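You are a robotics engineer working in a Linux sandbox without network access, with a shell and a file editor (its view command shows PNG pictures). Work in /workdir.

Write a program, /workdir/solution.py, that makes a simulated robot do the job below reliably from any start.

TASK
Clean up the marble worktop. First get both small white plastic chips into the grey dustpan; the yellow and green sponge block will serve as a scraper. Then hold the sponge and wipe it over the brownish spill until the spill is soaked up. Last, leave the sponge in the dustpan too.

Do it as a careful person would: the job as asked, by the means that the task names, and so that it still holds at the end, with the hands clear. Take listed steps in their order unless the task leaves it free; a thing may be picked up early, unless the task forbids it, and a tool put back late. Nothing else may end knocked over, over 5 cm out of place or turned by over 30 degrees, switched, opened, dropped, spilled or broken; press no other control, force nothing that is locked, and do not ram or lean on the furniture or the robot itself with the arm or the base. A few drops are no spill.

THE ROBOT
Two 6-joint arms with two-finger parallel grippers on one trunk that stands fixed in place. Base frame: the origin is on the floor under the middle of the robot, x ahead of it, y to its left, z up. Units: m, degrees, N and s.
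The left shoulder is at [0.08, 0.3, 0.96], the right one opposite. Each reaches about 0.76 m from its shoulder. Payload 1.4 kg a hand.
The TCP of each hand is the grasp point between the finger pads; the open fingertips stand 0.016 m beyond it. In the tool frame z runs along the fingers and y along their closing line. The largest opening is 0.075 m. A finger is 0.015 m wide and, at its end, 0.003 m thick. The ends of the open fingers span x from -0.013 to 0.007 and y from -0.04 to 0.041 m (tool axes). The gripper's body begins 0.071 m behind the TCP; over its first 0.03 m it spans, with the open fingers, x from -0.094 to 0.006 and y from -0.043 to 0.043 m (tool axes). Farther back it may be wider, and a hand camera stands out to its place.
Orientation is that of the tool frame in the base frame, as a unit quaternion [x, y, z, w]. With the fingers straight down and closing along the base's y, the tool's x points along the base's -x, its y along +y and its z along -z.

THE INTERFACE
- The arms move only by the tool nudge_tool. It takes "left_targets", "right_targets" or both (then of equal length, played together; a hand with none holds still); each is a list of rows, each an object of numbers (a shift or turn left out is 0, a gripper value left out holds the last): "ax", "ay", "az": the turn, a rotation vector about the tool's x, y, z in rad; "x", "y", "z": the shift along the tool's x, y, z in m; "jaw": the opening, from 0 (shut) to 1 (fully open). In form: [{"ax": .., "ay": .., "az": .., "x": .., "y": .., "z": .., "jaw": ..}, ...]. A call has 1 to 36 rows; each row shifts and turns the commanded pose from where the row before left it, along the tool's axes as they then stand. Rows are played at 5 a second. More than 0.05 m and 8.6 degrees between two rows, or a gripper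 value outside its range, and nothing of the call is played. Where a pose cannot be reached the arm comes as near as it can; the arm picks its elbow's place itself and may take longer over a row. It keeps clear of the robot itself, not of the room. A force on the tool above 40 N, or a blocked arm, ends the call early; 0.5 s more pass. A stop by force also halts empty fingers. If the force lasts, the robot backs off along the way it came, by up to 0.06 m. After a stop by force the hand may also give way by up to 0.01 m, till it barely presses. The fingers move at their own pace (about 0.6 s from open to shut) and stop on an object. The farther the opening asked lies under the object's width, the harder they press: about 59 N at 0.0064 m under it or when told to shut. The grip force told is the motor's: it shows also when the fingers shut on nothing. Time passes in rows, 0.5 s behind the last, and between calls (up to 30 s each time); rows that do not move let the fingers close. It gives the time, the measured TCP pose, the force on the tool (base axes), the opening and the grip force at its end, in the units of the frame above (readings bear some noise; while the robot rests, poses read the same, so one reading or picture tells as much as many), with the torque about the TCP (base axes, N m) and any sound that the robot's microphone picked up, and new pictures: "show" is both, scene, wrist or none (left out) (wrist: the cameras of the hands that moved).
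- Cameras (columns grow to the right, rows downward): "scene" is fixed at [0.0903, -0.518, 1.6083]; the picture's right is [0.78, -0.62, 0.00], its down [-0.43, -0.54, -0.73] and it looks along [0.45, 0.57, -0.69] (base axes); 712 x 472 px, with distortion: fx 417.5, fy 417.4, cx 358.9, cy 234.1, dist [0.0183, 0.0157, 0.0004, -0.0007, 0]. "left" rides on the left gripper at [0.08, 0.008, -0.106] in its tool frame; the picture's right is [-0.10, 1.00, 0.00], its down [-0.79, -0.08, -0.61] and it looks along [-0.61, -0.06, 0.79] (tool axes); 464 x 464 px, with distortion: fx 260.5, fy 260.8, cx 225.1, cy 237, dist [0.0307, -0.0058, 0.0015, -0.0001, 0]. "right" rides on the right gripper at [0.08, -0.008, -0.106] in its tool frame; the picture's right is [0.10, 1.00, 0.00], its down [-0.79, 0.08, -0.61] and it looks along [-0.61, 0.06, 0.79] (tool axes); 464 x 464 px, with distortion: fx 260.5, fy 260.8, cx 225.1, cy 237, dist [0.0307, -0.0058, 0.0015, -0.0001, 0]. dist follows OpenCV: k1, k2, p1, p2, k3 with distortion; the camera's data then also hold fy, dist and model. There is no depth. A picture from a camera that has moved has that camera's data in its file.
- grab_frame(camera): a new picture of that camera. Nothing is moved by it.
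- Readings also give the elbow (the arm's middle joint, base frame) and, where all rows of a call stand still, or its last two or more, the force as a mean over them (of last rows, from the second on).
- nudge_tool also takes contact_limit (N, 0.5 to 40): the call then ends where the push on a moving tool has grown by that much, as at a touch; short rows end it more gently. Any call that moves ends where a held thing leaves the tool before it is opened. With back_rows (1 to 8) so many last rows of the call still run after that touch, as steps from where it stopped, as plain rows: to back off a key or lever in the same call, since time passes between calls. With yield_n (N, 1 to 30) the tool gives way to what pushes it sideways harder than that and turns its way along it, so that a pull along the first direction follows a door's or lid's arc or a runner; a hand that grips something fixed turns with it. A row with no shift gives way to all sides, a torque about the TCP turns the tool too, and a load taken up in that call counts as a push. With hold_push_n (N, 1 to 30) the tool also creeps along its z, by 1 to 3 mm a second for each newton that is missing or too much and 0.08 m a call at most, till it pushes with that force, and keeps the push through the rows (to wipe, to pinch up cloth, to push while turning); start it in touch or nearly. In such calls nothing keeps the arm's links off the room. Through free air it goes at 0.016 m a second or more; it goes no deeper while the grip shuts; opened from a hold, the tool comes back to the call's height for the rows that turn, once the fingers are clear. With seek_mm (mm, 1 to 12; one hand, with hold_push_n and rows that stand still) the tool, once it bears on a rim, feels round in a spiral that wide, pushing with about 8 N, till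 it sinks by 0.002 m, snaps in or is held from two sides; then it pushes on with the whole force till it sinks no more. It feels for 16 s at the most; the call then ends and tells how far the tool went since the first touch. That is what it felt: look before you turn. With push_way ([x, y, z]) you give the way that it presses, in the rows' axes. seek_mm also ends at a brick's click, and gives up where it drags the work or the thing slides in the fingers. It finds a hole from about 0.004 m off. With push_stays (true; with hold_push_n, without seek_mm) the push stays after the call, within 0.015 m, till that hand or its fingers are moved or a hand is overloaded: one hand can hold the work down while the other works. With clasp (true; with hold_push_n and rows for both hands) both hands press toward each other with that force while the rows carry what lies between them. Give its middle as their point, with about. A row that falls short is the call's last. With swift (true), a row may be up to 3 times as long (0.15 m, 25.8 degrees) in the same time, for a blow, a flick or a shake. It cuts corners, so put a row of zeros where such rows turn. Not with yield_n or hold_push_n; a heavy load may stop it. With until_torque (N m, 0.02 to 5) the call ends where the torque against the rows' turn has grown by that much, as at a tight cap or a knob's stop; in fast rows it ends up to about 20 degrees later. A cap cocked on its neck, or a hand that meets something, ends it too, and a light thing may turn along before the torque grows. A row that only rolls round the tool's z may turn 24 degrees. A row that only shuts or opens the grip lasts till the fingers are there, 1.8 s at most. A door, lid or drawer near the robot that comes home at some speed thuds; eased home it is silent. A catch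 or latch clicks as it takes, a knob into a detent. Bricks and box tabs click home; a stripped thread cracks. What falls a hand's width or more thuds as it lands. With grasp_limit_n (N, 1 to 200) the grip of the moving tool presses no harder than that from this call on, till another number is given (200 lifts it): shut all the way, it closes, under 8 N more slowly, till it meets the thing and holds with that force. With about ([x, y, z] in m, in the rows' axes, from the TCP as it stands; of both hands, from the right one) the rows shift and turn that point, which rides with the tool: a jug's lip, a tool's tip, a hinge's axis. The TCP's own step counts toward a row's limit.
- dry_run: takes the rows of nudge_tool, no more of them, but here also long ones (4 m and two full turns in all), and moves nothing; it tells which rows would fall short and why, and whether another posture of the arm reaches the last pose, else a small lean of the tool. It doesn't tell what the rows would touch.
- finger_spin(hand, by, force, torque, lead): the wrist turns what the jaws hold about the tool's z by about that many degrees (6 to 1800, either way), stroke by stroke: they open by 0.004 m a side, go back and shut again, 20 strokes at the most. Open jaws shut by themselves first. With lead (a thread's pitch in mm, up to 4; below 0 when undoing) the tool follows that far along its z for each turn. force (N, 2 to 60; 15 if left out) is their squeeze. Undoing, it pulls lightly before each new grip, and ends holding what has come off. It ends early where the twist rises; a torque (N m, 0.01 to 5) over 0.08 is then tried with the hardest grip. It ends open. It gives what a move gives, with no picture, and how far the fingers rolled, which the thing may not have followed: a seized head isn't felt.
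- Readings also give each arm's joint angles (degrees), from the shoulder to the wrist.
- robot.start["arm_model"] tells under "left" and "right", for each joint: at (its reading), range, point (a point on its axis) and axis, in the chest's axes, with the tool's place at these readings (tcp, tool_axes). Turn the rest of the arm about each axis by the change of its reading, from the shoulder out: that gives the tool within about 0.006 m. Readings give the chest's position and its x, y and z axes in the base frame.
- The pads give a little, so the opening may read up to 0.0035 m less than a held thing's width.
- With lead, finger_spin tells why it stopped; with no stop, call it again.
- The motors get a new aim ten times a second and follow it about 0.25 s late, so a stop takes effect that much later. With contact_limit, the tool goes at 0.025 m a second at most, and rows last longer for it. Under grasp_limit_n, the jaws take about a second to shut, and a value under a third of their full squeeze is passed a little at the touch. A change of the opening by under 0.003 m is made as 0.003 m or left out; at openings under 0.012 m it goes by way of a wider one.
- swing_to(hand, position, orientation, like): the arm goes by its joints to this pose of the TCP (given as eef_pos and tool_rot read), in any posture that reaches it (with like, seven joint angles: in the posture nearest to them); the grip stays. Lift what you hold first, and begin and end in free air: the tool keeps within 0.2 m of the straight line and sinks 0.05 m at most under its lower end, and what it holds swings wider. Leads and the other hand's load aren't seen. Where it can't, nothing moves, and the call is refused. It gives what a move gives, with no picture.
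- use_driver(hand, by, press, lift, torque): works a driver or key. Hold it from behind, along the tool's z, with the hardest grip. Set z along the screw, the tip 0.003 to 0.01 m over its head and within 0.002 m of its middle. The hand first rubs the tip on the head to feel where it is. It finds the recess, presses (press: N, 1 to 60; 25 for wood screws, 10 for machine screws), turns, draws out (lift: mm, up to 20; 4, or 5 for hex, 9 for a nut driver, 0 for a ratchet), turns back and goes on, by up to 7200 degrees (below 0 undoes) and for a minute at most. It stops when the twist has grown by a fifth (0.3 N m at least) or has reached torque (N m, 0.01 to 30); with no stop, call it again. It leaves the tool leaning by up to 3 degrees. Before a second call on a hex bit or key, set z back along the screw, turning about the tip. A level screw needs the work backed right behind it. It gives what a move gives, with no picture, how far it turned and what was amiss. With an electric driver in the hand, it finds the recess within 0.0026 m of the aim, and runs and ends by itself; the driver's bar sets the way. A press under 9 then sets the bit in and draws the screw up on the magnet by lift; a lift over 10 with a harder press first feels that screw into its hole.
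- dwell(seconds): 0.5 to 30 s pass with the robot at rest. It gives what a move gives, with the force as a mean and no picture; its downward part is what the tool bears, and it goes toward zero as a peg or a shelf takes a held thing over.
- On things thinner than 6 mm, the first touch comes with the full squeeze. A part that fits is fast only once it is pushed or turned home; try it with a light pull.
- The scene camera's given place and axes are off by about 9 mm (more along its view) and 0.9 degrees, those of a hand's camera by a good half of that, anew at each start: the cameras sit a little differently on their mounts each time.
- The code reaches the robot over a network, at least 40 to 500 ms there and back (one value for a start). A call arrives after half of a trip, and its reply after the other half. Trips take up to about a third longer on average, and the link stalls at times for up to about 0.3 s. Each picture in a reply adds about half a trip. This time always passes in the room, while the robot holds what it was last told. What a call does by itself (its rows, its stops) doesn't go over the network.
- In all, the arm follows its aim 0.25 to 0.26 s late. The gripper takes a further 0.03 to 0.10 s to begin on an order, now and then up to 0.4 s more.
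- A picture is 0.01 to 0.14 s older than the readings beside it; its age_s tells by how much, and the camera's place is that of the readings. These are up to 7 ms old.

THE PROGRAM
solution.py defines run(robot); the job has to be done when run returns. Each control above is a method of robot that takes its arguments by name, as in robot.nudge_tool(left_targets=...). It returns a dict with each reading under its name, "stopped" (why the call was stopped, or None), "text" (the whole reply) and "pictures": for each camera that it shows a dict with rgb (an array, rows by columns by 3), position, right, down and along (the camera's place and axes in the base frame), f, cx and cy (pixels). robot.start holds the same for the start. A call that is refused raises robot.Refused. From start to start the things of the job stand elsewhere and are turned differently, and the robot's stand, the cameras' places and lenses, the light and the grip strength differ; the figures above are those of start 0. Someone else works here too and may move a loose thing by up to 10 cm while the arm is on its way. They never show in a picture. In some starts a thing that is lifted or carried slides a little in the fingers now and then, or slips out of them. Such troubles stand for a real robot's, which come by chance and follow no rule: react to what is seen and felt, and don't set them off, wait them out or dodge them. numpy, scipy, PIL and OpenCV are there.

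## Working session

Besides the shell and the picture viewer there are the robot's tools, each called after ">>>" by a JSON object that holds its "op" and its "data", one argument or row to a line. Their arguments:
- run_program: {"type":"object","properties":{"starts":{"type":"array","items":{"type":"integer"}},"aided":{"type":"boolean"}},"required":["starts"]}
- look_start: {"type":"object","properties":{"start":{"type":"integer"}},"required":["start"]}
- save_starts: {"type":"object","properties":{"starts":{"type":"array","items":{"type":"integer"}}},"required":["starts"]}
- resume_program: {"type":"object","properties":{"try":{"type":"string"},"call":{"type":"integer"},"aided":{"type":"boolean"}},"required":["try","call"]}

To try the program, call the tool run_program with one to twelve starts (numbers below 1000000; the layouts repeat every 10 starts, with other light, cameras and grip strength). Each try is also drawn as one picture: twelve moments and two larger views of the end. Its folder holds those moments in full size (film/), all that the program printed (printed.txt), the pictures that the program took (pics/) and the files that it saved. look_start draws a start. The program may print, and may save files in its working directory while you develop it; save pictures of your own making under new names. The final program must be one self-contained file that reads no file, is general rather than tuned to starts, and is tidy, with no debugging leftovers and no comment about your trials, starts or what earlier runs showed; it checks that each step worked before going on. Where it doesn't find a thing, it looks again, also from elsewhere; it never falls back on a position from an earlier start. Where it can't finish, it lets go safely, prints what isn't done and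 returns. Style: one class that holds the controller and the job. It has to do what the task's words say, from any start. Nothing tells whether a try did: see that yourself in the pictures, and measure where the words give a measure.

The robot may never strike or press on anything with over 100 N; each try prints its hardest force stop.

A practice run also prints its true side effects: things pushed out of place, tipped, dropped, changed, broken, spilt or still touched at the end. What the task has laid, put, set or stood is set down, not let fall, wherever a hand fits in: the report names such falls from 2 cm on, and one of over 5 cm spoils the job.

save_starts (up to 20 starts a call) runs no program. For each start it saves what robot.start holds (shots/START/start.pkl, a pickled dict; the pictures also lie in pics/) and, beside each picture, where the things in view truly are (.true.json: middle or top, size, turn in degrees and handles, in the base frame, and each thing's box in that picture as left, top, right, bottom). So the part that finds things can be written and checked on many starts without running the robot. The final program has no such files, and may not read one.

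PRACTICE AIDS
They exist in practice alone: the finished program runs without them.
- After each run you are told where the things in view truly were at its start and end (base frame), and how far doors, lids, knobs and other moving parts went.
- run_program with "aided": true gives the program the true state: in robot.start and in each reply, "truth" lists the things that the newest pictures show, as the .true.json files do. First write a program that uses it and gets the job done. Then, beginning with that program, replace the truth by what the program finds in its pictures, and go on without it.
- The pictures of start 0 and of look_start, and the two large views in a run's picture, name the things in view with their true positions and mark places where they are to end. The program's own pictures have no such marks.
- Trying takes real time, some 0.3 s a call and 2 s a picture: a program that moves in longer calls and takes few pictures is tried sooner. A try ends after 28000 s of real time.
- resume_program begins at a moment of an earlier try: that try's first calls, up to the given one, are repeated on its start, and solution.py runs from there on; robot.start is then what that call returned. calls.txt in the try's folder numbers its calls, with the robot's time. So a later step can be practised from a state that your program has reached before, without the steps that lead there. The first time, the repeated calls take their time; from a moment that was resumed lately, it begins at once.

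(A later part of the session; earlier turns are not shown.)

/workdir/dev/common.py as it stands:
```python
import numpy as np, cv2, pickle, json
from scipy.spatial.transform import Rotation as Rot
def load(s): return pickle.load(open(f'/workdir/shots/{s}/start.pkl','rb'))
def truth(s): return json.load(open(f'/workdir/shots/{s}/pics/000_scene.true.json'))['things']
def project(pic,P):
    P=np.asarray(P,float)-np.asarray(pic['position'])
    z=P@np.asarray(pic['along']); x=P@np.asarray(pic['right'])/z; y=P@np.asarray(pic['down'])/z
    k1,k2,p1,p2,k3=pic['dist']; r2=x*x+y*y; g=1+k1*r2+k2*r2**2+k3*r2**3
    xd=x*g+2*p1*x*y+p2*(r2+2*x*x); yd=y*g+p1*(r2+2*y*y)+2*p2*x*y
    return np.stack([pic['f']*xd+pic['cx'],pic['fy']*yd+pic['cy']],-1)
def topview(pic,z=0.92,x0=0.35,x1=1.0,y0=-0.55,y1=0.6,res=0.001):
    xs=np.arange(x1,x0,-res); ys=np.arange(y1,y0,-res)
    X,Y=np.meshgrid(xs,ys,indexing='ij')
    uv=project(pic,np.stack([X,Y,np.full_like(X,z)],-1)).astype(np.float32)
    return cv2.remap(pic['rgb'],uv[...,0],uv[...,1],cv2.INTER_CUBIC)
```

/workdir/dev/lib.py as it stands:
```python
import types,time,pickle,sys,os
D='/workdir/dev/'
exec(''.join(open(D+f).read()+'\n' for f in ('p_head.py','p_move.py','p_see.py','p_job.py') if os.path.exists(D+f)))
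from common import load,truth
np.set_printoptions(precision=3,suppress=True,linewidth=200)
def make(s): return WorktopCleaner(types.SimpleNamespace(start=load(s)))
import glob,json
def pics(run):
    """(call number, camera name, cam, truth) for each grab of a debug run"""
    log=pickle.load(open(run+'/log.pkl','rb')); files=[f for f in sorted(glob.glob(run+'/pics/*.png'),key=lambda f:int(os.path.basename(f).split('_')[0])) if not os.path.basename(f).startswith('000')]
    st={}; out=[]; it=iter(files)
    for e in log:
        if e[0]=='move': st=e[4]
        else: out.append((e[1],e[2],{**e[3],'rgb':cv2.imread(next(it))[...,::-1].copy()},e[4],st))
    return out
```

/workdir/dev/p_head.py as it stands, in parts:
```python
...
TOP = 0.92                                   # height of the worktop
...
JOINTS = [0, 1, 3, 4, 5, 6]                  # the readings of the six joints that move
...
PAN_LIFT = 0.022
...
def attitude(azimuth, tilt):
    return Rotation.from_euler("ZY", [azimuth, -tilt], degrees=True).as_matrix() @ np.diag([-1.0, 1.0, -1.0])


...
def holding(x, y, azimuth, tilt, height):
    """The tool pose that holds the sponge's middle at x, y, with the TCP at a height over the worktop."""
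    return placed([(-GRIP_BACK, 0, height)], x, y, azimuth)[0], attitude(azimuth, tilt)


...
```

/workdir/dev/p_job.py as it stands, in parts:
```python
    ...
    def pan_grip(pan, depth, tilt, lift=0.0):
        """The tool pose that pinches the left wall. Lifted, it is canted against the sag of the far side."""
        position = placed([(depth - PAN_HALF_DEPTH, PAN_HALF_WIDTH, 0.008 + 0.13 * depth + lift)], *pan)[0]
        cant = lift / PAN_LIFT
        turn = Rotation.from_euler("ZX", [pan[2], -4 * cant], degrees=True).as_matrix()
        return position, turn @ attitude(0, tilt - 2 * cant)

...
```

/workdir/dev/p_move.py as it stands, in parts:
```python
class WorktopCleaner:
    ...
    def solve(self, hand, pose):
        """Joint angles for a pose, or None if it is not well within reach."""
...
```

```bash
cd /workdir; sed -n 1,420p dev/p_job.py
```

```text
    # ------------------------------------------------------------------ looking for things

    def picture(self, name):
        """A new picture, with the camera's place put right as far as that is known."""
        cam = self.robot.grab_frame(camera=name)["pictures"][name]
        if name == "scene":
            return moved_camera(cam, self.scene_error[:3], self.scene_error[3:], cam["position"])
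        position, rotation = self.pose(name)
        return moved_camera(cam, rotation @ self.mounts[name], rotation @ self.leans[name], position)

    def views(self, hand, ys):
        """The scene camera's view and then, as long as more are asked for, a hand's from above these y."""
        yield self.picture("scene")
        for y in ys:
            spot = np.array([(self.edge or MAP_X[0] + 0.1) - 0.01, y, CLEAR + 0.06])
            azimuth = bearing(spot - [0.06, 0.3 * HANDS[hand], 0]) / 2
            if self.go(hand, (spot, attitude(azimuth, 25)), spot[2]):
                yield self.picture(hand)

    def lookout(self, hand, places):
        """Take the held sponge to where the arm hides the least of these places."""
        cam, side = self.robot.start["pictures"]["scene"], HANDS[hand]
        options = []
        for i, y in enumerate((0.45, 0.53, 0.61, 0.05)):
            pose = holding(self.edge + 0.07, side * y, side * (y - 0.3) * 100, self.grip["tilt"], 0.06 if i < 3 else 0.1)
            joints = self.solve(hand, pose)
            if joints is not None:
                options.append((self.hidden(cam, places, {hand: joints}).mean() + 0.01 * i, pose))
        return self.carry(hand, min(options, key=lambda option: option[0])[1])

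    def locate_edge(self):
        for cam in self.views("left", (0.3, 0.1)):
            line = self.find_edge(cam)
            if line is not None:
                self.edge = float(np.polyval(line, 0.05))
                return
        raise RuntimeError("the worktop's edge can't be found")

    def locate_pan(self):
        self.rest("left")
        expected = 0 if self.pan is None else self.pan[2]
        for cam in self.views("left", (0.2, 0.05)):
            for yaw in (expected, 45, 90):
                pan = self.find_pan(cam, self.edge, yaw)
                if pan is not None:
                    self.pan = pan
                    return
        raise RuntimeError("the dustpan can't be found")

    def sponge_in(self, cam):
        return self.find_sponge(cam, np.array([self.edge + 0.12, 0.0, TOP]), (0.16, 0.7))

    def locate_sponge(self, hand):
        self.rest(hand)
        for cam in self.views(hand, HANDS[hand] * np.array([0.4, 0.2, 0.0, 0.55])):
            self.sponge = self.sponge_in(cam)
            if self.sponge:
                return
        raise RuntimeError("the sponge can't be found")

    def sight_sponge(self, hand):
        """Measure the sponge with a hand's camera. From high enough, that also tells how the hand leans."""
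        position, rotation = self.pose(hand)
        high = position[2] > TOP + 0.062
        self.sponge = self.find_sponge(self.picture(hand), position, 0.2, position, 0.02 if high else 0.002)
        if high and self.sponge and self.sponge["whole"] and self.sponge["misfit"] < 0.005:
            self.leans[hand] += rotation.T @ [*self.sponge["lean"], 0]
        return self.sponge

    def in_pan(self, places, margin=0.0):
        ahead, left = relative(places, *self.pan)
        return (np.abs(ahead) < PAN_HALF_DEPTH - margin) & (np.abs(left) < PAN_HALF_WIDTH)

    def pan_walls(self):
        """Points along the top of the dustpan's walls and handle."""
        points, _, signed = self.pan_edges()
        handle = np.linspace((PAN_HALF_DEPTH, 0, PAN_WALL), (PAN_HANDLE, 0, PAN_WALL + 0.015), 16)
        return placed(np.vstack([points[32:], handle]), *self.pan)

    def chips_in(self, cam, known=()):
        """The two likeliest chips in a picture; known ones that the arms hide are kept."""
        rims = project(cam, self.pan_walls())
        sponge = next((np.argwhere(whole)[::7, ::-1] for _, whole in self.sponge_masks(cam)), rims)
        chips = [chip for chip in known if self.hidden(cam, chip)]
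        for score, spot in self.chip_spots(cam, (self.edge - 0.04, -0.55), (self.edge + 0.27, self.pan[1] + 0.09)):
            ahead = relative(spot, *self.pan)[0]
            possible = ahead < 0.08 if self.in_pan(spot) else spot[0] > self.edge + 0.008 and ahead < 0
            pixel, width = project(cam, spot + CHIP[2] * UP), cam["f"] * CHIP[1] / norm(spot - cam["position"])
            crowded = min(norm(rims - pixel, axis=1).min() / 0.6, norm(sponge - pixel, axis=1).min() / 1.8) < width
            if score > (0.4 if crowded else 0.13) and possible and not self.hidden(cam, spot):
                chips += [spot] if all(norm(spot - chip) > 0.015 for chip in chips) else []
        return chips[:2]

    def locate_chips(self):
        """Look until two chips are seen, if need be with the right hand's camera too."""
        self.rest("right")
        self.chips = []
        for cam in self.views("right", (-0.05, -0.22, -0.4)):
            self.chips += [new for new in self.chips_in(cam) if all(norm(new - chip) > 0.035 for chip in self.chips)]
            if len(self.chips) >= 2:
                break
        self.chips = self.chips[:2]
        self.rest("right")

    def spill_in(self, cam):
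        """The places on the open worktop that are stained brown."""
        tint, grid = self.brownness(cam)
        near = (np.abs(grid[..., 0] - self.edge - 0.13) < 0.12) & ~self.in_pan(grid, -0.005)
        if self.spill is not None:
            near &= norm(grid - self.spill.mean(0), axis=2) < 0.075
        stain = morph(near & (tint > 0.15) & (tint < 0.45), cv2.MORPH_OPEN, 3)
        stain[stain] = ~self.hidden(cam, grid[stain])
        patches = blobs(stain, 12)
        return grid[np.any(patches if self.spill is not None else patches[:1], 0)] if patches else np.empty((0, 3))

    # ------------------------------------------------------------------ camera corrections

    def align_hand_camera(self, hand):
        """Correct a hand camera's place by where it shows the fingertips."""
        for y in (0.3, 0.2, 0.4):
            if not self.go(hand, (np.array([self.edge - 0.02, y * HANDS[hand], CLEAR]), attitude(0, 16))):
                continue
            self.jaws(hand, 0.2)
            narrow = self.picture(hand)
            self.jaws(hand, 1.0)
            shift = self.fingertip_shift(self.picture(hand), narrow, self.pose(hand))
            if shift is not None:
                self.mounts[hand] += shift
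                return

    def align_scene_camera(self, hand):
        """Correct the scene camera by where a hand measures the sponge, if it lies still meanwhile."""
        for _ in range(3):
            before = self.sponge_in(self.picture("scene"))
            self.sponge = before or self.sponge
            self.hover(hand, SPONGE_TILTS)
            self.rest(hand)
            cam = self.picture("scene")
            after = self.sponge_in(cam)
            if not after:
                return
            if before and norm(before["at"] - after["at"]) < 0.005:
                break
        places = [np.r_[sponge["at"][:2], TOP + SPONGE[2]] for sponge in (after, self.sponge)]
        self.sightings.append((project(cam, places[0]), places[1]))
        pixels, places = map(np.array, zip(*self.sightings))
        given = self.robot.start["pictures"]["scene"]

        def misses(error):
            view = moved_camera(given, error[:3], error[3:], given["position"])
            return np.r_[(project(view, places) - pixels).ravel() / 1.5, error / np.repeat([0.012, 0.016], 3)]

        self.scene_error = least_squares(misses, np.zeros(6), x_scale=0.01).x
        self.locate_edge()

    # ------------------------------------------------------------------ the sponge

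    def hover(self, hand, tilts):
        """Bring the open hand over the sponge, wherever that has got to; gives the azimuth and tilt."""
        for _ in range(6):
            if not self.sponge:
                self.locate_sponge(hand)
            (x, y, _), yaw = self.sponge["at"], self.sponge["yaw"]
            extra = self.sponge["standing"] * (SPONGE[1] - SPONGE[2]) + self.in_reach_of_pan(x, y) * 0.02
            azimuth = nearest_turn(yaw, bearing(self.sponge["at"] - [0.06, 0.3 * HANDS[hand], 0]))
            options = [(a, tilt) for tilt in tilts for a in (azimuth, azimuth - np.copysign(180, azimuth))]
            choice = next((option for option in options if self.reaches(
                hand, [holding(x, y, *option, height) for height in (GRIP_HEIGHT, 0.06 + extra)])), None)
            if choice is None:
                raise RuntimeError("the sponge is out of reach")
            self.go(hand, holding(x, y, *choice, 0.07 + extra))
            if self.sight_sponge(hand) and norm(self.sponge["at"][:2] - [x, y]) < 0.02:
                if abs(nearest_turn(self.sponge["yaw"] - yaw, 0)) < 15:
                    return choice
        raise RuntimeError("the hand can't get over the sponge")

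    def in_reach_of_pan(self, x, y):
        return self.pan is not None and bool(norm(self.pan_walls()[:, :2] - [x, y], axis=1).min() < 0.06)

    def topple_sponge(self, hand, azimuth, tilt):
        """Tip a sponge that stands on its side over, so that its green face is up again."""
        middle, green_side = self.sponge["at"], heading(self.sponge["yaw"] + 90)
        start, end = (holding(*(middle + reach * green_side)[:2], azimuth, tilt, 0.062) for reach in (0.04, -0.025))
        self.jaws(hand, 0.0)
        if self.go(hand, start):
            self.follow(hand, [end], 0.008)
        self.rise(hand, CLEAR)
        self.jaws(hand, 1.0)
        self.sponge = None

    def take_sponge(self, hand, tilts):
        """Grip the sponge across its width. The fingers clear it by little, so the camera guides them."""
        for _ in range(5):
            azimuth, tilt = self.hover(hand, tilts)
            if self.sponge["standing"]:
                self.topple_sponge(hand, azimuth, tilt)
                continue
            for _ in range(4):
                (x, y, foot), azimuth = self.sponge["at"], nearest_turn(self.sponge["yaw"], azimuth)
                foot = np.clip(foot - TOP, -0.004, 0.012)
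                self.settle(hand, holding(x, y, azimuth, tilt, foot + SPONGE[2] + 0.02), 0.003)
                if not self.sight_sponge(hand) or self.sponge["standing"]:
                    break
                ahead, left = relative(self.pose(hand)[0], *self.sponge["at"][:2], azimuth)
                skew = nearest_turn(self.sponge["yaw"] - bearing(self.pose(hand)[1][:, 1]) - 90, 0)
                if abs(left) < 0.002 and abs(ahead + GRIP_BACK) < 0.008 and abs(skew) < 4:
                    self.settle(hand, holding(*self.sponge["at"][:2], azimuth, tilt, foot + GRIP_HEIGHT), 0.003, 0.008, 2)
                    self.jaws(hand, 0.0, SPONGE_SQUEEZE)
                    position = self.pose(hand)[0]
                    self.grip = {"hand": hand, "tilt": tilt, "height": position[2] - TOP + DROOP}
                    self.follow(hand, [(position + 0.035 * UP, self.pose(hand)[1])], 0.012)
                    if self.holds_sponge(hand):
                        return
                    break
            self.let_go(hand)
        raise RuntimeError("the sponge can't be gripped")

    def holds_sponge(self, hand):
        """Whether the sponge sits flat between the fingers, as their width and the camera tell."""
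        if self.grip is None or not 0.012 < self.state[f"{hand}_width"] < 0.06:
            return False
        position = self.pose(hand)[0]
        cam = self.picture(hand)
        for masks in self.sponge_masks(cam):
            outline = masks[1]
            first = self.grip.setdefault("outline", outline)
            print("IOU", (outline & first).sum() / (outline | first).sum(), outline.sum(), masks[0].sum())
            return outline.sum() > 4000 and (outline & first).sum() > 0.7 * (outline | first).sum()
        return False

    def let_go(self, hand):
        """Open the hand and lift it off."""
        self.jaws(hand, 1.0)
        self.grip = None
        self.rise(hand, TOP + 0.075)

    def held(self, x, y, azimuth, lift):
        """The tool pose that has the held sponge at x, y with its foot this far over the worktop."""
        return holding(x, y, azimuth, self.grip["tilt"], self.grip["height"] + lift)

    def carry(self, hand, pose):
        """Carry the sponge to a pose, low unless the dustpan is in the way. False if it slipped."""
        way = np.linspace(self.pose(hand)[0], pose[0], 12)
        passes_pan = self.pan is not None and any(self.in_reach_of_pan(x, y) for x, y, _ in way)
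        self.go(hand, pose, TOP + self.grip["height"] + (0.074 if passes_pan else 0.032))
        return self.still_holds(hand)

    def still_holds(self, hand):
        """Check the grip. A sponge that has slid is set down for a new grip, a lost one is looked for."""
        if self.holds_sponge(hand):
            return True
        position, rotation = self.pose(hand)
        if self.state[f"{hand}_width"] > 0.008 and not self.in_reach_of_pan(*position[:2]):
            self.follow(hand, [(np.r_[position[:2], TOP + self.grip["height"] - 0.002], rotation)], 0.01)
        self.let_go(hand)
        self.sight_sponge(hand)
        return False

    def place_sponge(self, hand, x, y, azimuth, floor=0.0):
        """Bring the sponge to a spot, and see that it lies there."""
        tilts = [tilt for tilt in SPONGE_TILTS
                 if self.reaches(hand, [holding(x, y, azimuth, tilt, height) for height in (GRIP_HEIGHT, 0.06)])]
        for _ in range(5):
            if not self.grip:
                self.take_sponge(hand, tilts)
            if not self.carry(hand, self.held(x, y, azimuth, 0.025)):
                continue
            self.settle(hand, self.held(x, y, azimuth, floor + 0.008), 0.004)
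            self.follow(hand, [self.held(x, y, azimuth, floor - 0.005)], 0.006)
            self.let_go(hand)
            if self.sight_sponge(hand) and not self.sponge["standing"] and norm(self.sponge["at"][:2] - [x, y]) < 0.025:
                return
        raise RuntimeError("the sponge can't be set down where it belongs")

    def park_sponge(self):
        """Lay the sponge on the left, clear of the turning dustpan."""
        self.place_sponge("left", self.edge + 0.07, 0.45, 10)

    def handover_spot(self):
        """A free spot before the dustpan's mouth that both hands reach."""
        spots = np.array(list(product(self.edge + np.arange(0.05, 0.14, 0.01), np.arange(-0.16, 0.05, 0.01), (-30, -15, 0))))
        lip = placed(self.pan_edges()[0][:16], *self.pan)
        outside = [chip for chip in self.chips if not self.in_pan(chip)]
        room = np.minimum(sponge_gaps(outside, *spots.T).min(1, initial=1) - CHIP[0] / 2, sponge_gaps(lip, *spots.T).min(1))
        costs = -np.minimum(room, 0.02) * 20 + np.abs(spots[:, 0] - self.edge - 0.06) + self.in_pan(spots)
        costs += 0.3 * np.abs(spots[:, 1] + 0.04) + 0.0005 * np.abs(spots[:, 2] + 15)
        for spot in spots[np.argsort(costs)[:200]]:
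            if all(self.reaches(hand, [holding(*spot, 42, height) for height in (0.07, GRIP_HEIGHT)]) for hand in HANDS):
                return spot
        raise RuntimeError("there is no room to pass the sponge from hand to hand")

    # ------------------------------------------------------------------ the dustpan

    @staticmethod
    def pan_grip(pan, depth, tilt, lift=0.0):
        """The tool pose that pinches the left wall. Lifted, it is canted against the sag of the far side."""
        position = placed([(depth - PAN_HALF_DEPTH, PAN_HALF_WIDTH, 0.008 + 0.13 * depth + lift)], *pan)[0]
        cant = lift / PAN_LIFT
        turn = Rotation.from_euler("ZX", [pan[2], -4 * cant], degrees=True).as_matrix()
        return position, turn @ attitude(0, tilt - 2 * cant)

    def plan_pan_leg(self, way):
        """The grip for the first half of a long turn or all of a short one: depth, tilt and the poses covered."""
        way = [pan for pan in way if abs(pan[2] - way[0][2]) < (46 if abs(way[-1][2] - way[0][2]) > 60 else 61)]
        best = None, None, []
        for depth, tilt in product((0.13, 0.115, 0.1), (36, 42, 45, 25, 6)):
            covered = list(takewhile(lambda pan: self.reaches(
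                "left", [self.pan_grip(pan, depth, tilt, lift) for lift in (0.0, PAN_LIFT)]), way))
            if len(covered) > len(best[2]):
                best = depth, tilt, covered
        if len(best[2]) < 2:
            raise RuntimeError("the dustpan is out of reach")
        return best

    def move_pan(self, goal, pivot):
        """Lift the dustpan to a goal, turning it at a pivot; a long turn takes more than one grip."""
        doubted = False
        for _ in range(7):
            self.locate_pan()
            if self.pan_untouched:
                self.pan_home = self.pan
            if norm((self.pan - goal)[:2]) < 0.022 and abs((self.pan - goal)[2]) < 8:
                return
            turns = np.linspace(self.pan[2], goal[2], int(abs(goal[2] - self.pan[2]) / 10) + 2)
            way = [self.pan, *[np.r_[pivot, yaw] for yaw in turns if abs(turns[0] - turns[-1]) > 15], goal]
            depth, tilt, way = self.plan_pan_leg(way)
            if not self.go("left", self.above("left", self.pan_grip(self.pan, depth, tilt), TOP + 0.075)):
                continue
            seen = self.find_pan(self.picture("scene"), self.edge, self.pan[2])
            doubted = not doubted and seen is not None and norm((seen - self.pan)[:2]) > 0.015
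            if not doubted:
                self.lift_pan_along(way, depth, tilt)
        raise RuntimeError("the dustpan can't be brought to its place")

    def lift_pan_along(self, way, depth, tilt):
        self.follow("left", [self.pan_grip(way[0], depth, tilt)], 0.012)
        if 0.001 < self.jaws("left", 0.0) < 0.01:
            self.pan_untouched = False
            self.settle("left", self.pan_grip(way[0], depth, tilt, PAN_LIFT), 0.005, 0.008, 2)
            if self.follow("left", [self.pan_grip(pan, depth, tilt, PAN_LIFT) for pan in way[1:]], 0.018):
                self.settle("left", self.pan_grip(way[-1], depth, tilt), 0.005, 0.008, 2)
                self.pan = way[-1]
            elif self.state["left_width"] > 0.001:
                position, rotation = self.pose("left")
                self.follow("left", [(np.r_[position[:2], TOP + 0.025], rotation)], 0.008)
        self.let_go("left")

    # ------------------------------------------------------------------ scraping

    def loose_chips(self):
        return [chip for chip in self.chips if not self.in_pan(chip, 0.05)]

    def stroke(self, chip, way_out, way_in, side, offset, depth):
        """A chip's curved track into the pan, and the x, y and azimuth of the sponge that pushes it.

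        The track leaves in one direction and crosses the lip in another, at a distance to the
        left of the lip's middle. The chip rides offset from the middle of the sponge's long side.
        """
        past = max(0.01, relative(chip, *self.pan)[0][0] + PAN_HALF_DEPTH + 0.03)
        entry = placed([(past - PAN_HALF_DEPTH, side, 0)], *self.pan)[0]
        first, last = heading(way_out), heading(self.pan[2] + way_in)
        span = norm(entry - chip) / 3
        t = np.linspace(0, 1, 20)[:, None]
        curve = ((1 - t) ** 3 * chip + 3 * t * (1 - t) ** 2 * (chip + span * first)
                 + 3 * t ** 2 * (1 - t) * (entry - span * last) + t ** 3 * entry)
        run_in = np.linspace(entry, entry + last * max(depth - past, 0.01) / np.cos(np.radians(way_in)), 5)[1:]
        track = np.vstack([chip - 0.028 * first, curve, run_in])
        ways = bearing(np.gradient(track, axis=0))
        middles = track - (SPONGE[1] / 2 + 0.011) * heading(ways) - offset * heading(ways - 90)
        return track, np.c_[middles[:, :2], ways - 90]

    def stroke_cost(self, track, poses, other, walls):
        """How much a stroke bends, and what it risks with the edge, the other chip, the walls and clutter."""
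        inland = track[1:, 0] - self.edge
        cost = 0.012 * np.abs(np.diff(poses[:, 2])).sum() + 100 * max(0, min(inland[0], 0.07) - inland.min())
        cost += 150 * max(0, 0.06 - inland[0]) * max(0, 0.5 + np.sin(np.radians(poses[0, 2])))
        cost += 400 * max(0, 0.012 - sponge_gaps(walls, *poses.T).min())
        clutter = sponge_gaps(self.clutter, *poses.T).min(0, initial=1)
        cost += 100 * max(0, 0.015 - clutter.min(initial=1)) + 0.1 * (clutter == 0).sum()
        if other is not None and not self.in_pan(other, 0.04):
            gaps = sponge_gaps(other, *poses.T)[:, 0] - CHIP[0] / 2
            ahead, left = relative(other, *poses[np.argmax(gaps < 0.004)])
            cost += 600 * max(0, 0.012 - gaps[0])
            if gaps.min() < 0.004 and abs(ahead) < 0.03 and left > 0:
                cost += 1.5
            else:
                cost += 250 * max(0, 0.012 - gaps.min()) * (2 if other[0] - self.edge < 0.07 else 1)
        return cost

    def plan_stroke(self, tilt):
        """The safest stroke within the right arm's reach, as its cost and the sponge's poses."""
        walls, options, ends = self.pan_walls()[::2], [], {}
        for chip in self.loose_chips():
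            other = next((each for each in self.chips if each is not chip), None)
            for shape in product(range(40, 151, 10), (12, 24), (-0.06, -0.045, -0.03, -0.01, 0.02), (-0.01, 0.002, 0.014, 0.025)):
                cost = self.stroke_cost(*self.stroke(chip, *shape, 0.105), other, walls)
                cost += 12 * abs(shape[2] + 0.05) + 40 * abs(shape[3] - 0.002) + 2 * abs(chip[1] - self.pan[1])
                options += [(cost + 25 * (0.105 - depth), chip, (*shape, depth)) for depth in (0.105, 0.09, 0.075)]
        for cost, chip, shape in sorted(options, key=lambda option: option[0])[:1500]:
            poses = self.stroke(chip, *shape)[1]
            for i, height in ((-1, 0.05), (0, 0.055), (0, GRIP_HEIGHT), (7, GRIP_HEIGHT), (14, GRIP_HEIGHT)):
                key = (*np.round(poses[i], 3), height)
                if key not in ends:
                    ends[key] = self.reaches("right", [holding(*poses[i], tilt, height)])
                if not ends[key]:
                    break
            else:
                return cost, poses
        return np.inf, None

    def update_chips(self, known):
        """See where the pan and the chips are now; True if a loose chip is not where it was."""
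        cam, before = self.picture("scene"), self.loose_chips()
        if not self.hidden(cam, self.pan_walls()).mean() > 0.2:
            pan = self.find_pan(cam, self.edge, self.pan[2])
            self.pan = self.pan if pan is None else pan
        self.chips = self.chips_in(cam, known)
        return any(all(norm(old - new) > 0.015 for new in self.chips) for old in before)

    def scrape_once(self):
```

```bash
cd /workdir; sed -n 421,900p dev/p_job.py; ls runs runs/009_start8
```

```text
        cost, poses = self.plan_stroke(self.grip["tilt"])
        if poses is None:
            raise RuntimeError("a chip is out of reach")
        if not self.carry("right", self.held(*poses[0], 0.03)):
            return
        self.settle("right", self.held(*poses[0], 0.003), 0.003, 0.01)
        on_lip = relative(poses, *self.pan)[0] > -PAN_HALF_DEPTH - 0.02
        length = np.cumsum(norm(np.diff(poses[1:, :2], axis=0), axis=1))
        for leg in [[1], *np.split(np.arange(2, len(poses)), np.flatnonzero(np.diff(length // 0.06)) + 1)]:
            lift = max(0.003 + 0.003 * on_lip[leg[-1]], self.pose("right")[0][2] - TOP - self.grip["height"] - 0.003)
            if not self.follow("right", [self.held(*poses[i], lift) for i in leg[::-2][::-1]], 0.014):
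                break
        else:
            back = poses[-1, :2] - 0.015 * heading(poses[-1, 2] + 90)[:2]
            self.follow("right", [self.held(*back, poses[-1, 2], 0.015)])
        lane = np.linspace(self.chips[0], np.r_[self.pan[:2], TOP], 10)
        if self.still_holds("right"):
            self.lookout("right", np.vstack([lane, self.chips]))
        if not self.grip:
            self.rest("right")
        self.update_chips([chip for chip in self.chips if sponge_gaps(chip, *poses.T).min() > CHIP[0]])

    def scrape_chips(self):
        for _ in range(8):
            if not self.loose_chips():
                if self.grip:
                    self.place_sponge("right", *self.handover_spot())
                self.rest("right")
                if len(self.chips) < 2:
                    self.locate_chips()
                if not self.loose_chips():
                    return
            if not self.grip:
                self.take_sponge("right", (42,))
                self.update_chips(self.chips)
            self.scrape_once()
        raise RuntimeError("a chip won't go into the dustpan")

    # ------------------------------------------------------------------ wiping

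    def wipe_spill(self):
        for cam in self.views("left", (0.25, 0.1)):
            stain = self.spill_in(cam)
            if len(stain) > 100:
                break
        else:
            raise RuntimeError("the spill can't be found")
        self.spill = stain
        for attempt in range(8):
            if not self.grip:
                self.take_sponge("left", (42,))
            if self.wipe(stain, 0.008 + 0.001 * attempt) and self.lookout("left", self.spill):
                stain = self.spill_in(self.picture("scene"))
                print("STAIN", len(stain), len(self.spill))
                if not len(stain):
                    return
        raise RuntimeError("the spill doesn't go away")

    def wipe(self, stain, press):
        """Rub the sponge to and fro over a stain, in lanes side by side."""
        low, high = stain.min(0), stain.max(0)
        ys = np.linspace(low[1] + 0.008, high[1] - 0.008, 3)
        walls = self.pan_walls()
        ys = np.maximum(ys, walls[:, 1].max() + SPONGE[1] / 2 + 0.012)
        xs = low[0] + 0.005, high[0] - 0.005
        way = [(x, y) for y in ys for x in (*xs, *xs)]
        if not self.carry("left", self.held(*way[0], 0, 0.025)):
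            return False
        self.settle("left", self.held(*way[0], 0, 0.008), 0.003, 0.01)
        self.follow("left", [self.held(x, y, 0, -press) for x, y in way[:1] + way], 0.014)
        self.follow("left", [self.held(*way[-1], 0, 0.03)], 0.015)
        return self.still_holds("left")

    # ------------------------------------------------------------------ the job

    def spot_in_pan(self):
        """The place on the dustpan's floor that has the most room for the sponge."""
        offsets = np.array(list(product(np.arange(-0.03, 0.041, 0.01), np.arange(-0.06, 0.061, 0.01), (0, -15, -30))))
        spots = np.c_[placed(offsets * [1, 1, 0], *self.pan)[:, :2], offsets[:, 2] + self.pan[2]]
        room = np.minimum(sponge_gaps(self.chips, *spots.T).min(1, initial=1) - CHIP[0] / 2,
                          sponge_gaps(self.pan_walls(), *spots.T).min(1) - 0.012)
        costs = -np.minimum(room, 0.015) * 10 + norm(offsets[:, :2], axis=1) - 0.0003 * offsets[:, 2]
        for spot in spots[np.argsort(costs)]:
            if self.reaches("left", [holding(*spot, 42, height) for height in (0.06, GRIP_HEIGHT)]):
                return spot
        raise RuntimeError("the dustpan is out of reach")

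    def work(self):
        for hand in HANDS:
            position, rotation = self.pose(hand)
            self.follow(hand, [(np.r_[position[:2], TOP + 0.08], rotation)], 0.045)
            self.rest(hand)
        self.locate_edge()
        for hand in HANDS:
            self.align_hand_camera(hand)
            self.rest(hand)
        self.align_scene_camera("left")
        self.locate_pan()
        self.park_sponge()

        pivot = np.array([self.edge + 0.068, PAN_HALF_DEPTH])
        self.move_pan(np.r_[pivot, 90], pivot)
        self.locate_chips()
        self.place_sponge("left", *self.handover_spot())
        self.rest("left")
        self.align_scene_camera("right")
        self.locate_pan()
        self.locate_chips()
        self.clutter = self.find_clutter(self.picture("scene"), self.edge)
        self.scrape_chips()
        self.undone.pop(0)

        self.park_sponge()
        self.move_pan(self.pan_home + [-0.004, 0, 0], pivot)
        self.update_chips([])
        if self.loose_chips():
            raise RuntimeError("a chip has come out of the dustpan")
        self.undone.pop(0)

        self.wipe_spill()
        self.undone.pop(0)

        self.place_sponge("left", *self.spot_in_pan(), floor=0.003)
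        self.undone.pop(0)

    def run(self):
        try:
            self.work()
        except (RuntimeError, self.robot.Refused) as trouble:
            print(f"Stopped: {trouble}. Not done: {'; '.join(self.undone)}.")
        self.clear_hands()

    def clear_hands(self):
        for hand in HANDS:
            position, rotation = self.pose(hand)
            if self.grip and self.grip["hand"] == hand:
                self.follow(hand, [(np.r_[position[:2], TOP + self.grip["height"] - 0.002], rotation)], 0.01)
            if self.state[f"{hand}_width"] < 0.07:
                self.let_go(hand)
            self.rest(hand)


def run(robot):
    WorktopCleaner(robot).run()
runs:
002_start5
003_start5
004_start5
005_start5
008_start0
009_start0
009_start6
009_start8

runs/009_start8:
calls.txt
film
film.png
log.pkl
pics
printed.txt
solution.py
```

```bash
cd /workdir; grep -n "scrape_once" runs/009_start8/printed.txt; awk '/scrape_once/{f=1} f' runs/009_start8/printed.txt | cut -c1-200 | head -120
```

```text
160:[130 207s] scrape_once
210:[155 237s] scrape_once
244:[172 263s] scrape_once
278:[191 291s] scrape_once
[130 207s] scrape_once
 [130] plan_stroke -> (2.583, <(25, 3)>) 
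 [131] r True at [ 0.492 -0.069  0.98 ] err [ 1.  0. -0.] rot [ 0.  -0.   0.1] F [-1.2, -0.6, -2.0] w 0.0359
 [132] r True at [ 0.523 -0.243  0.981] err [ 3. -0.  1.] rot [0.2 0.5 0.1] F [5.4, 0.7, 1.3] w 0.0359
 [133] r True at [ 0.519 -0.242  0.978] err [-1.  1. -1.] rot [-0.3  0.  -0.1] F [9.4, 1.4, 1.5] w 0.0359
     TRUE sponge [0.524, -0.243, 0.968]   0.988
IOU 0.9510558192830251 12096 3975
 [134] holds_sponge -> True 
 [135] r True at [ 0.521 -0.243  0.961] err [ 1. -0. 10.] rot [-0.4 -1.2  0.3] F [1.0, 0.4, 2.3] w 0.0359
 [136] r True at [ 0.52  -0.242  0.953] err [-0.  0.  1.] rot [-0.2 -0.2 -0.2] F [-0.1, -0.5, 1.7] w 0.0359
     TRUE sponge [0.529, -0.22, 0.939]   0.958
 [138] r True at [ 0.524 -0.218  0.947] err [-1. -3. -4.] rot [-0.1  0.3 -0.1] F [-7.1, -2.6, -1.3] w 0.0359
     TRUE corner [0.526, -0.108, 0.928] 71.0 0 [0.92, 0.936]
     TRUE corner [0.554, -0.123, 0.928] 12.0 0 [0.92, 0.936]
     TRUE sponge [0.542, -0.158, 0.941]   0.961
 [140] r True at [ 0.537 -0.158  0.951] err [ 1.  1. -1.] rot [0.2 0.2 0.2] F [-4.6, -2.4, -1.7] w 0.0359
     TRUE corner [0.532, -0.056, 0.928] 77.0 0 [0.92, 0.936]
     TRUE corner [0.56, -0.068, 0.928] 18.0 0 [0.92, 0.936]
     TRUE sponge [0.552, -0.104, 0.942]   0.962
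 [142] r True at [ 0.546 -0.104  0.952] err [ 1. -2.  1.] rot [ 0.9 -0.3  0.2] F [-2.6, -1.7, -0.5] w 0.0359
     TRUE corner [0.529, -0.012, 0.929] 90.0 2 [0.92, 0.937]
     TRUE dustpa [0.515, 0.176, 0.952] -90.0 0 [0.92, 0.984] C=[0.515 0.114 0.952]
     TRUE corner [0.556, -0.014, 0.928] 30.0 0 [0.92, 0.936]
     TRUE sponge [0.555, -0.051, 0.943]   0.962
 [144] r True at [ 0.549 -0.052  0.953] err [ 2. -6.  2.] rot [ 0.6 -0.1  0.1] F [-6.3, -4.8, -1.6] w 0.0359
     TRUE corner [0.516, 0.054, 0.933] 84.0 18 [0.92, 0.946]
     TRUE dustpa [0.504, 0.24, 0.952] -91.0 0 [0.92, 0.984] C=[0.503 0.179 0.952]
     TRUE corner [0.543, 0.054, 0.929] 26.0 6 [0.92, 0.938]
     TRUE sponge [0.541, 0.015, 0.944]   0.963
 [146] r True at [0.534 0.013 0.955] err [-1.  2.  1.] rot [-0.8 -0.2 -0.5] F [-3.4, -4.7, 0.1] w 0.0358
     TRUE corner [0.506, 0.1, 0.934] 85.0 20 [0.92, 0.947]
     TRUE dustpa [0.496, 0.285, 0.952] -91.0 0 [0.92, 0.984] C=[0.495 0.224 0.952]
     TRUE corner [0.533, 0.098, 0.928] 32.0 3 [0.92, 0.937]
     TRUE sponge [0.531, 0.059, 0.943]   0.962
 [148] r True at [0.525 0.057 0.955] err [-0. -1.  0.] rot [-0.1  0.5 -0.2] F [-4.9, -6.3, -3.8] w 0.0358
     TRUE corner [0.505, 0.098, 0.931] 85.0 10 [0.92, 0.942]
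     TRUE corner [0.533, 0.097, 0.928] 32.0 0 [0.92, 0.936]
     TRUE sponge [0.531, 0.057, 0.938]   0.957
 [150] r True at [0.526 0.051 0.951] err [ -2.   8. -13.] rot [ 0.3  0.8 -0. ] F [8.0, 8.0, 2.1] w 0.0359
IOU 0.9395644727183753 12039 3888
 [151] holds_sponge -> True 
 [151 230s] lookout right <(12, 3)>
  [152] r True at [0.526 0.05  0.995] err [-0. -1. 14.] rot [-0.7 -1.2  0.6] F [-11.5, -9.3, -5.5] w 0.0359
  [153] r True at [ 0.507 -0.446  0.973] err [ 3.  0. -8.] rot [ 0.8  1.4 -0.5] F [6.2, -1.4, 1.6] w 0.0359
      TRUE sponge [0.511, -0.448, 0.962]   0.982
IOU 0.9509539015802833 12085 3970
  [154] holds_sponge -> True 
     TRUE corner [0.506, 0.096, 0.928] 87.0 0 [0.92, 0.936]
 [155] find_pan -> [ 0.499  0.223 90.25 ] 
 [155] chips_in -> ([0.508 0.094 0.92 ], [0.535 0.096 0.92 ]) 
[155 237s] scrape_once
 [155] plan_stroke -> (8.907, <(25, 3)>) 1.6s
 [156] r True at [0.547 0.016 0.991] err [-5. -2. 10.] rot [ 0.5 -1.2 -0.3] F [-10.9, -6.3, -3.8] w 0.0359
 [157] r True at [0.552 0.019 0.978] err [-0.  1.  0.] rot [ 0.1  0.  -0.2] F [-13.3, -6.8, -4.4] w 0.0359
     TRUE sponge [0.556, 0.028, 0.966]   0.986
IOU 0.9422214978404369 12091 4052
 [158] holds_sponge -> True 
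 [159] r True at [0.553 0.02  0.95 ] err [ 1.  2. -2.] rot [-0.1  0.1 -0.2] F [9.8, 7.4, 3.3] w 0.036
     TRUE sponge [0.548, 0.04, 0.938]   0.956
 [161] r True at [0.541 0.035 0.95 ] err [ 7. -5. -1.] rot [ 0.4 -0.4 -0.1] F [9.1, 5.6, 3.1] w 0.0359
     TRUE corner [0.459, 0.114, 0.929] 148.0 8 [0.92, 0.939]
     TRUE dustpa [0.496, 0.289, 0.952] -91.0 0 [0.92, 0.984] C=[0.495 0.228 0.952]
     TRUE corner [0.521, 0.123, 0.93] -2.0 80 [0.92, 0.939]
     TRUE sponge [0.5, 0.079, 0.944]   0.967
 [163] r True at [0.493 0.074 0.955] err [-0.  2.  3.] rot [-0.5 -0.4  0.2] F [4.9, 2.7, 1.0] w 0.0359
     TRUE corner [0.438, 0.147, 0.934] 155.0 10 [0.923, 0.944]
     TRUE corner [0.508, 0.155, 0.935] 26.0 82 [0.925, 0.945]
     TRUE sponge [0.473, 0.137, 0.958]   0.977
 [165] r True at [0.467 0.132 0.969] err [ 1. -2. 15.] rot [-0.2 -1.5  0.5] F [-3.6, -5.9, 0.5] w 0.0359
     TRUE corner [0.509, 0.154, 0.935] 25.0 82 [0.925, 0.945]
     TRUE sponge [0.473, 0.137, 0.957]   0.977
 [167] r True at [0.469 0.129 0.967] err [-3.  9.  4.] rot [-0.5 -0.9  0.4] F [-8.0, -9.8, -1.3] w 0.036
IOU 0.9051267421957779 11632 3563
 [168] holds_sponge -> True 
 [168 256s] lookout right <(12, 3)>
  [169] r True at [0.467 0.126 0.97 ] err [ -2.  -3. -10.] rot [ 0.6  1.7 -0.5] F [-7.8, -9.1, -3.5] w 0.0359
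  [170] r True at [ 0.506 -0.45   0.976] err [ 3. -4. -5.] rot [ 1.2  2.2 -1.3] F [7.8, -2.8, 1.7] w 0.0359
      TRUE sponge [0.511, -0.452, 0.964]   0.984
IOU 0.9278776104905294 12075 4114
  [171] holds_sponge -> True 
     TRUE corner [0.457, 0.121, 0.93] 160.0 9 [0.92, 0.94]
     TRUE corner [0.532, 0.102, 0.928] 2.0 0 [0.92, 0.936]
 [172] find_pan -> [ 0.498  0.227 89.75 ] 
 [172] chips_in -> ([0.534 0.1   0.92 ], [0.46  0.116 0.92 ]) 
[172 263s] scrape_once
 [172] plan_stroke -> (8.999, <(25, 3)>) 
 [173] r True at [0.546 0.021 0.988] err [-5. -2.  8.] rot [ 0.5 -1.1 -0.5] F [-10.6, -8.5, -5.3] w 0.0359
 [174] r True at [0.55  0.024 0.978] err [-1.  1. -0.] rot [-0.   0.1 -0.2] F [-6.9, -5.2, -4.1] w 0.0359
     TRUE sponge [0.554, 0.033, 0.965]   0.985
IOU 0.9236487032398805 12067 4188
 [175] holds_sponge -> True 
 [176] r True at [0.553 0.025 0.951] err [ 2.  2. -1.] rot [-0.1 -0.  -0.2] F [5.2, 4.4, 2.8] w 0.0359
     TRUE sponge [0.548, 0.045, 0.938]   0.955
 [178] r True at [0.541 0.039 0.95 ] err [ 8. -5. -1.] rot [ 0.7 -0.7 -0.3] F [11.5, 6.2, 3.9] w 0.0359
     TRUE corner [0.454, 0.119, 0.93] 164.0 9 [0.92, 0.939]
     TRUE corner [0.489, 0.127, 0.93] 21.0 81 [0.92, 0.941]
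     TRUE sponge [0.493, 0.083, 0.939]   0.958
 [180] r True at [0.488 0.078 0.952] err [-4.  2.  1.] rot [-0.5  0.6  0.3] F [-3.2, -6.5, -2.7] w 0.0359
     TRUE corner [0.433, 0.154, 0.935] -167.0 10 [0.925, 0.945]
     TRUE corner [0.467, 0.168, 0.935] 43.0 95 [0.925, 0.945]
     TRUE sponge [0.475, 0.129, 0.944]   0.963
 [182] r True at [0.469 0.123 0.958] err [-3.  1.  4.] rot [-0.6  0.3 -0.1] F [-8.2, -11.4, -3.6] w 0.0359
     TRUE corner [0.429, 0.17, 0.934] -173.0 14 [0.925, 0.944]
     TRUE corner [0.464, 0.183, 0.933] 35.0 90 [0.924, 0.941]
     TRUE sponge [0.473, 0.143, 0.945]   0.963
 [184] r True at [0.466 0.138 0.958] err [ 2. -0.  3.] rot [ 0.1 -0.5  0.1] F [-5.1, -8.2, -2.8] w 0.0359
     TRUE sponge [0.472, 0.137, 0.943]   0.961
 [186] r True at [0.467 0.129 0.957] err [-3.  4. -7.] rot [0.2 0.1 0.1] F [7.7, 9.7, 3.1] w 0.0359
IOU 0.906588626117219 12363 4458
 [187] holds_sponge -> True 
 [187 284s] lookout right <(12, 3)>
  [188] r True at [0.456 0.115 0.966] err [ -1.  -3. -15.] rot [ 0.8  2.3 -0.6] F [9.2, 11.4, 2.8] w 0.0359
  [189] r True at [ 0.505 -0.446  0.978] err [ 1.  1. -2.] rot [-1.2  0.   1.2] F [6.8, -3.0, 2.3] w 0.0359
      TRUE sponge [0.511, -0.447, 0.967]   0.987
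IOU 0.9230644507498986 11979 4142
  [190] holds_sponge -> True 
 [191] find_pan -> [ 0.499  0.227 89.75 ] 
 [191] chips_in -> ([0.435 0.166 0.92 ], [0.47  0.178 0.92 ]) 
[191 291s] scrape_once
 [191] plan_stroke -> (inf, None) 1.2s
```

View /workdir/runs/009_start8/film.png

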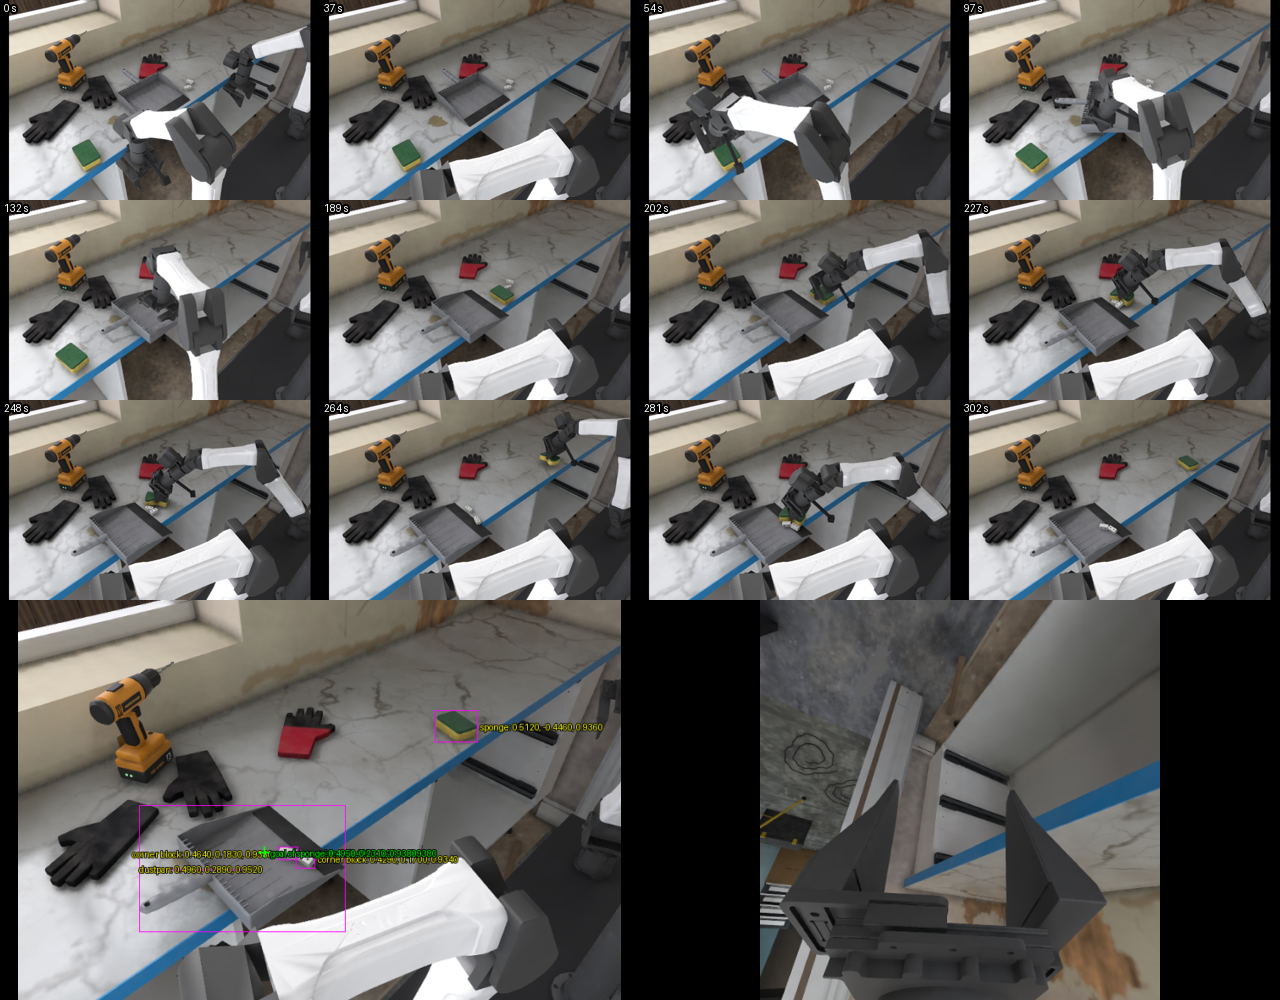

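```bash
cd /workdir/dev; cat > t10.py <<'E'
from lib import *
j=make(6)
m=j.robot.start['arm_model']['left']; print(np.array(m['range'])[JOINTS])
import builtins
for EL in (0.58,0.45,0.3):
    globals()['ELBOW_LEAST']=EL
    import lib; lib.ELBOW_LEAST=EL
    for tilt in (36,42,45,48):
        print(EL,tilt,[ (h, (lambda q: None if q is None else np.degrees(q).round(0).tolist())(j.solve('left',holding(.576,.402,-50,tilt,h)))) for h in (0.022,0.06)])
lib.ELBOW_LEAST=0.58
for yaw in (85,88,90,93,96):
  for tilt in (0,6,15,25):
    print(yaw,tilt,[(lambda q: None if q is None else np.degrees(q).round(0).tolist())(j.solve('left',j.pan_grip(np.array([.517,.124,yaw]),0.13,tilt,l))) for l in (0,PAN_LIFT)])
for az in (0,-20,-35):
  for tilt in (15,25,35):
    print('hold',az,tilt,[(lambda q: None if q is None else np.degrees(q).round(0).tolist())(j.solve('left',(np.array([x,.185,TOP+h]),attitude(az,tilt)))) for x in (.51,.56) for h in (0.02,0.09)])
E
python3 t10.py
```

```text
[[-148.  173.]
 [ -88.  118.]
 [   2.  175.]
 [ -88.   88.]
 [   2.  178.]
 [-118.  118.]]
0.58 36 [(0.022, [-19.0, 52.0, 40.0, 73.0, 57.0, -64.0]), (0.06, None)]
0.58 42 [(0.022, [-21.0, 48.0, 49.0, 66.0, 51.0, -65.0]), (0.06, None)]
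0.58 45 [(0.022, [-21.0, 47.0, 53.0, 63.0, 48.0, -65.0]), (0.06, [-21.0, 49.0, 39.0, 74.0, 48.0, -65.0])]
0.58 48 [(0.022, [-22.0, 45.0, 56.0, 60.0, 45.0, -64.0]), (0.06, [-22.0, 47.0, 44.0, 70.0, 45.0, -64.0])]
0.45 36 [(0.022, [-19.0, 52.0, 40.0, 73.0, 57.0, -64.0]), (0.06, None)]
0.45 42 [(0.022, [-21.0, 48.0, 49.0, 66.0, 51.0, -65.0]), (0.06, [-21.0, 52.0, 33.0, 78.0, 51.0, -65.0])]
0.45 45 [(0.022, [-21.0, 47.0, 53.0, 63.0, 48.0, -65.0]), (0.06, [-21.0, 49.0, 39.0, 74.0, 48.0, -65.0])]
0.45 48 [(0.022, [-22.0, 45.0, 56.0, 60.0, 45.0, -64.0]), (0.06, [-22.0, 47.0, 44.0, 70.0, 45.0, -64.0])]
0.3 36 [(0.022, [-19.0, 52.0, 40.0, 73.0, 57.0, -64.0]), (0.06, None)]
0.3 42 [(0.022, [-21.0, 48.0, 49.0, 66.0, 51.0, -65.0]), (0.06, [-21.0, 52.0, 33.0, 78.0, 51.0, -65.0])]
0.3 45 [(0.022, [-21.0, 47.0, 53.0, 63.0, 48.0, -65.0]), (0.06, [-21.0, 49.0, 39.0, 74.0, 48.0, -65.0])]
0.3 48 [(0.022, [-22.0, 45.0, 56.0, 60.0, 45.0, -64.0]), (0.06, [-22.0, 47.0, 44.0, 70.0, 45.0, -64.0])]
85 0 [[17.0, 19.0, 91.0, 71.0, 90.0, 102.0], [16.0, 14.0, 92.0, 69.0, 89.0, 101.0]]
85 6 [[19.0, 20.0, 88.0, 73.0, 96.0, 104.0], [19.0, 16.0, 89.0, 72.0, 95.0, 104.0]]
85 15 [[23.0, 23.0, 84.0, 78.0, 104.0, 109.0], [23.0, 18.0, 85.0, 77.0, 104.0, 109.0]]
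85 25 [[28.0, 27.0, 79.0, 84.0, 113.0, 115.0], [28.0, 22.0, 80.0, 83.0, 113.0, 114.0]]
88 0 [[18.0, 18.0, 91.0, 70.0, 90.0, 106.0], [17.0, 14.0, 92.0, 69.0, 89.0, 105.0]]
88 6 [[20.0, 20.0, 88.0, 74.0, 96.0, 108.0], [20.0, 16.0, 89.0, 73.0, 95.0, 108.0]]
88 15 [[24.0, 23.0, 83.0, 79.0, 104.0, 113.0], [24.0, 19.0, 85.0, 78.0, 104.0, 113.0]]
88 25 [None, None]
90 0 [[18.0, 18.0, 91.0, 70.0, 90.0, 108.0], [18.0, 14.0, 93.0, 69.0, 89.0, 108.0]]
90 6 [[21.0, 20.0, 88.0, 74.0, 96.0, 111.0], [21.0, 16.0, 89.0, 73.0, 95.0, 111.0]]
90 15 [[25.0, 24.0, 83.0, 80.0, 104.0, 116.0], [25.0, 19.0, 84.0, 79.0, 103.0, 116.0]]
90 25 [None, None]
93 0 [[20.0, 18.0, 92.0, 70.0, 90.0, 113.0], [19.0, 14.0, 93.0, 69.0, 90.0, 112.0]]
93 6 [[22.0, 20.0, 88.0, 74.0, 95.0, 115.0], [22.0, 16.0, 89.0, 73.0, 95.0, 115.0]]
93 15 [None, None]
93 25 [None, None]
96 0 [None, None]
96 6 [None, None]
96 15 [None, None]
96 25 [None, None]
hold 0 15 [[14.0, 41.0, 57.0, 67.0, 94.0, 14.0], None, None, None]
hold 0 25 [[15.0, 30.0, 76.0, 49.0, 96.0, 14.0], [15.0, 32.0, 57.0, 66.0, 96.0, 14.0], [14.0, 43.0, 55.0, 58.0, 96.0, 13.0], None]
hold 0 35 [[16.0, 22.0, 92.0, 33.0, 99.0, 14.0], [16.0, 21.0, 77.0, 48.0, 99.0, 14.0], [15.0, 33.0, 76.0, 38.0, 98.0, 12.0], [15.0, 34.0, 58.0, 54.0, 98.0, 12.0]]
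hold -20 15 [[14.0, 41.0, 57.0, 67.0, 89.0, -5.0], None, None, None]
hold -20 25 [[14.0, 30.0, 77.0, 48.0, 87.0, -6.0], [14.0, 32.0, 58.0, 65.0, 87.0, -6.0], [13.0, 43.0, 55.0, 57.0, 87.0, -7.0], None]
hold -20 35 [[14.0, 21.0, 93.0, 31.0, 86.0, -5.0], [13.0, 20.0, 78.0, 47.0, 86.0, -5.0], [12.0, 32.0, 76.0, 37.0, 85.0, -7.0], [12.0, 33.0, 59.0, 53.0, 85.0, -7.0]]
hold -35 15 [[14.0, 41.0, 56.0, 68.0, 85.0, -20.0], None, None, None]
hold -35 25 [[13.0, 31.0, 75.0, 51.0, 81.0, -20.0], [13.0, 33.0, 56.0, 68.0, 81.0, -20.0], [12.0, 44.0, 53.0, 60.0, 80.0, -21.0], None]
hold -35 35 [[11.0, 22.0, 91.0, 34.0, 77.0, -20.0], [11.0, 22.0, 75.0, 50.0, 77.0, -20.0], [10.0, 34.0, 74.0, 40.0, 76.0, -21.0], [10.0, 36.0, 55.0, 57.0, 76.0, -21.0]]
```

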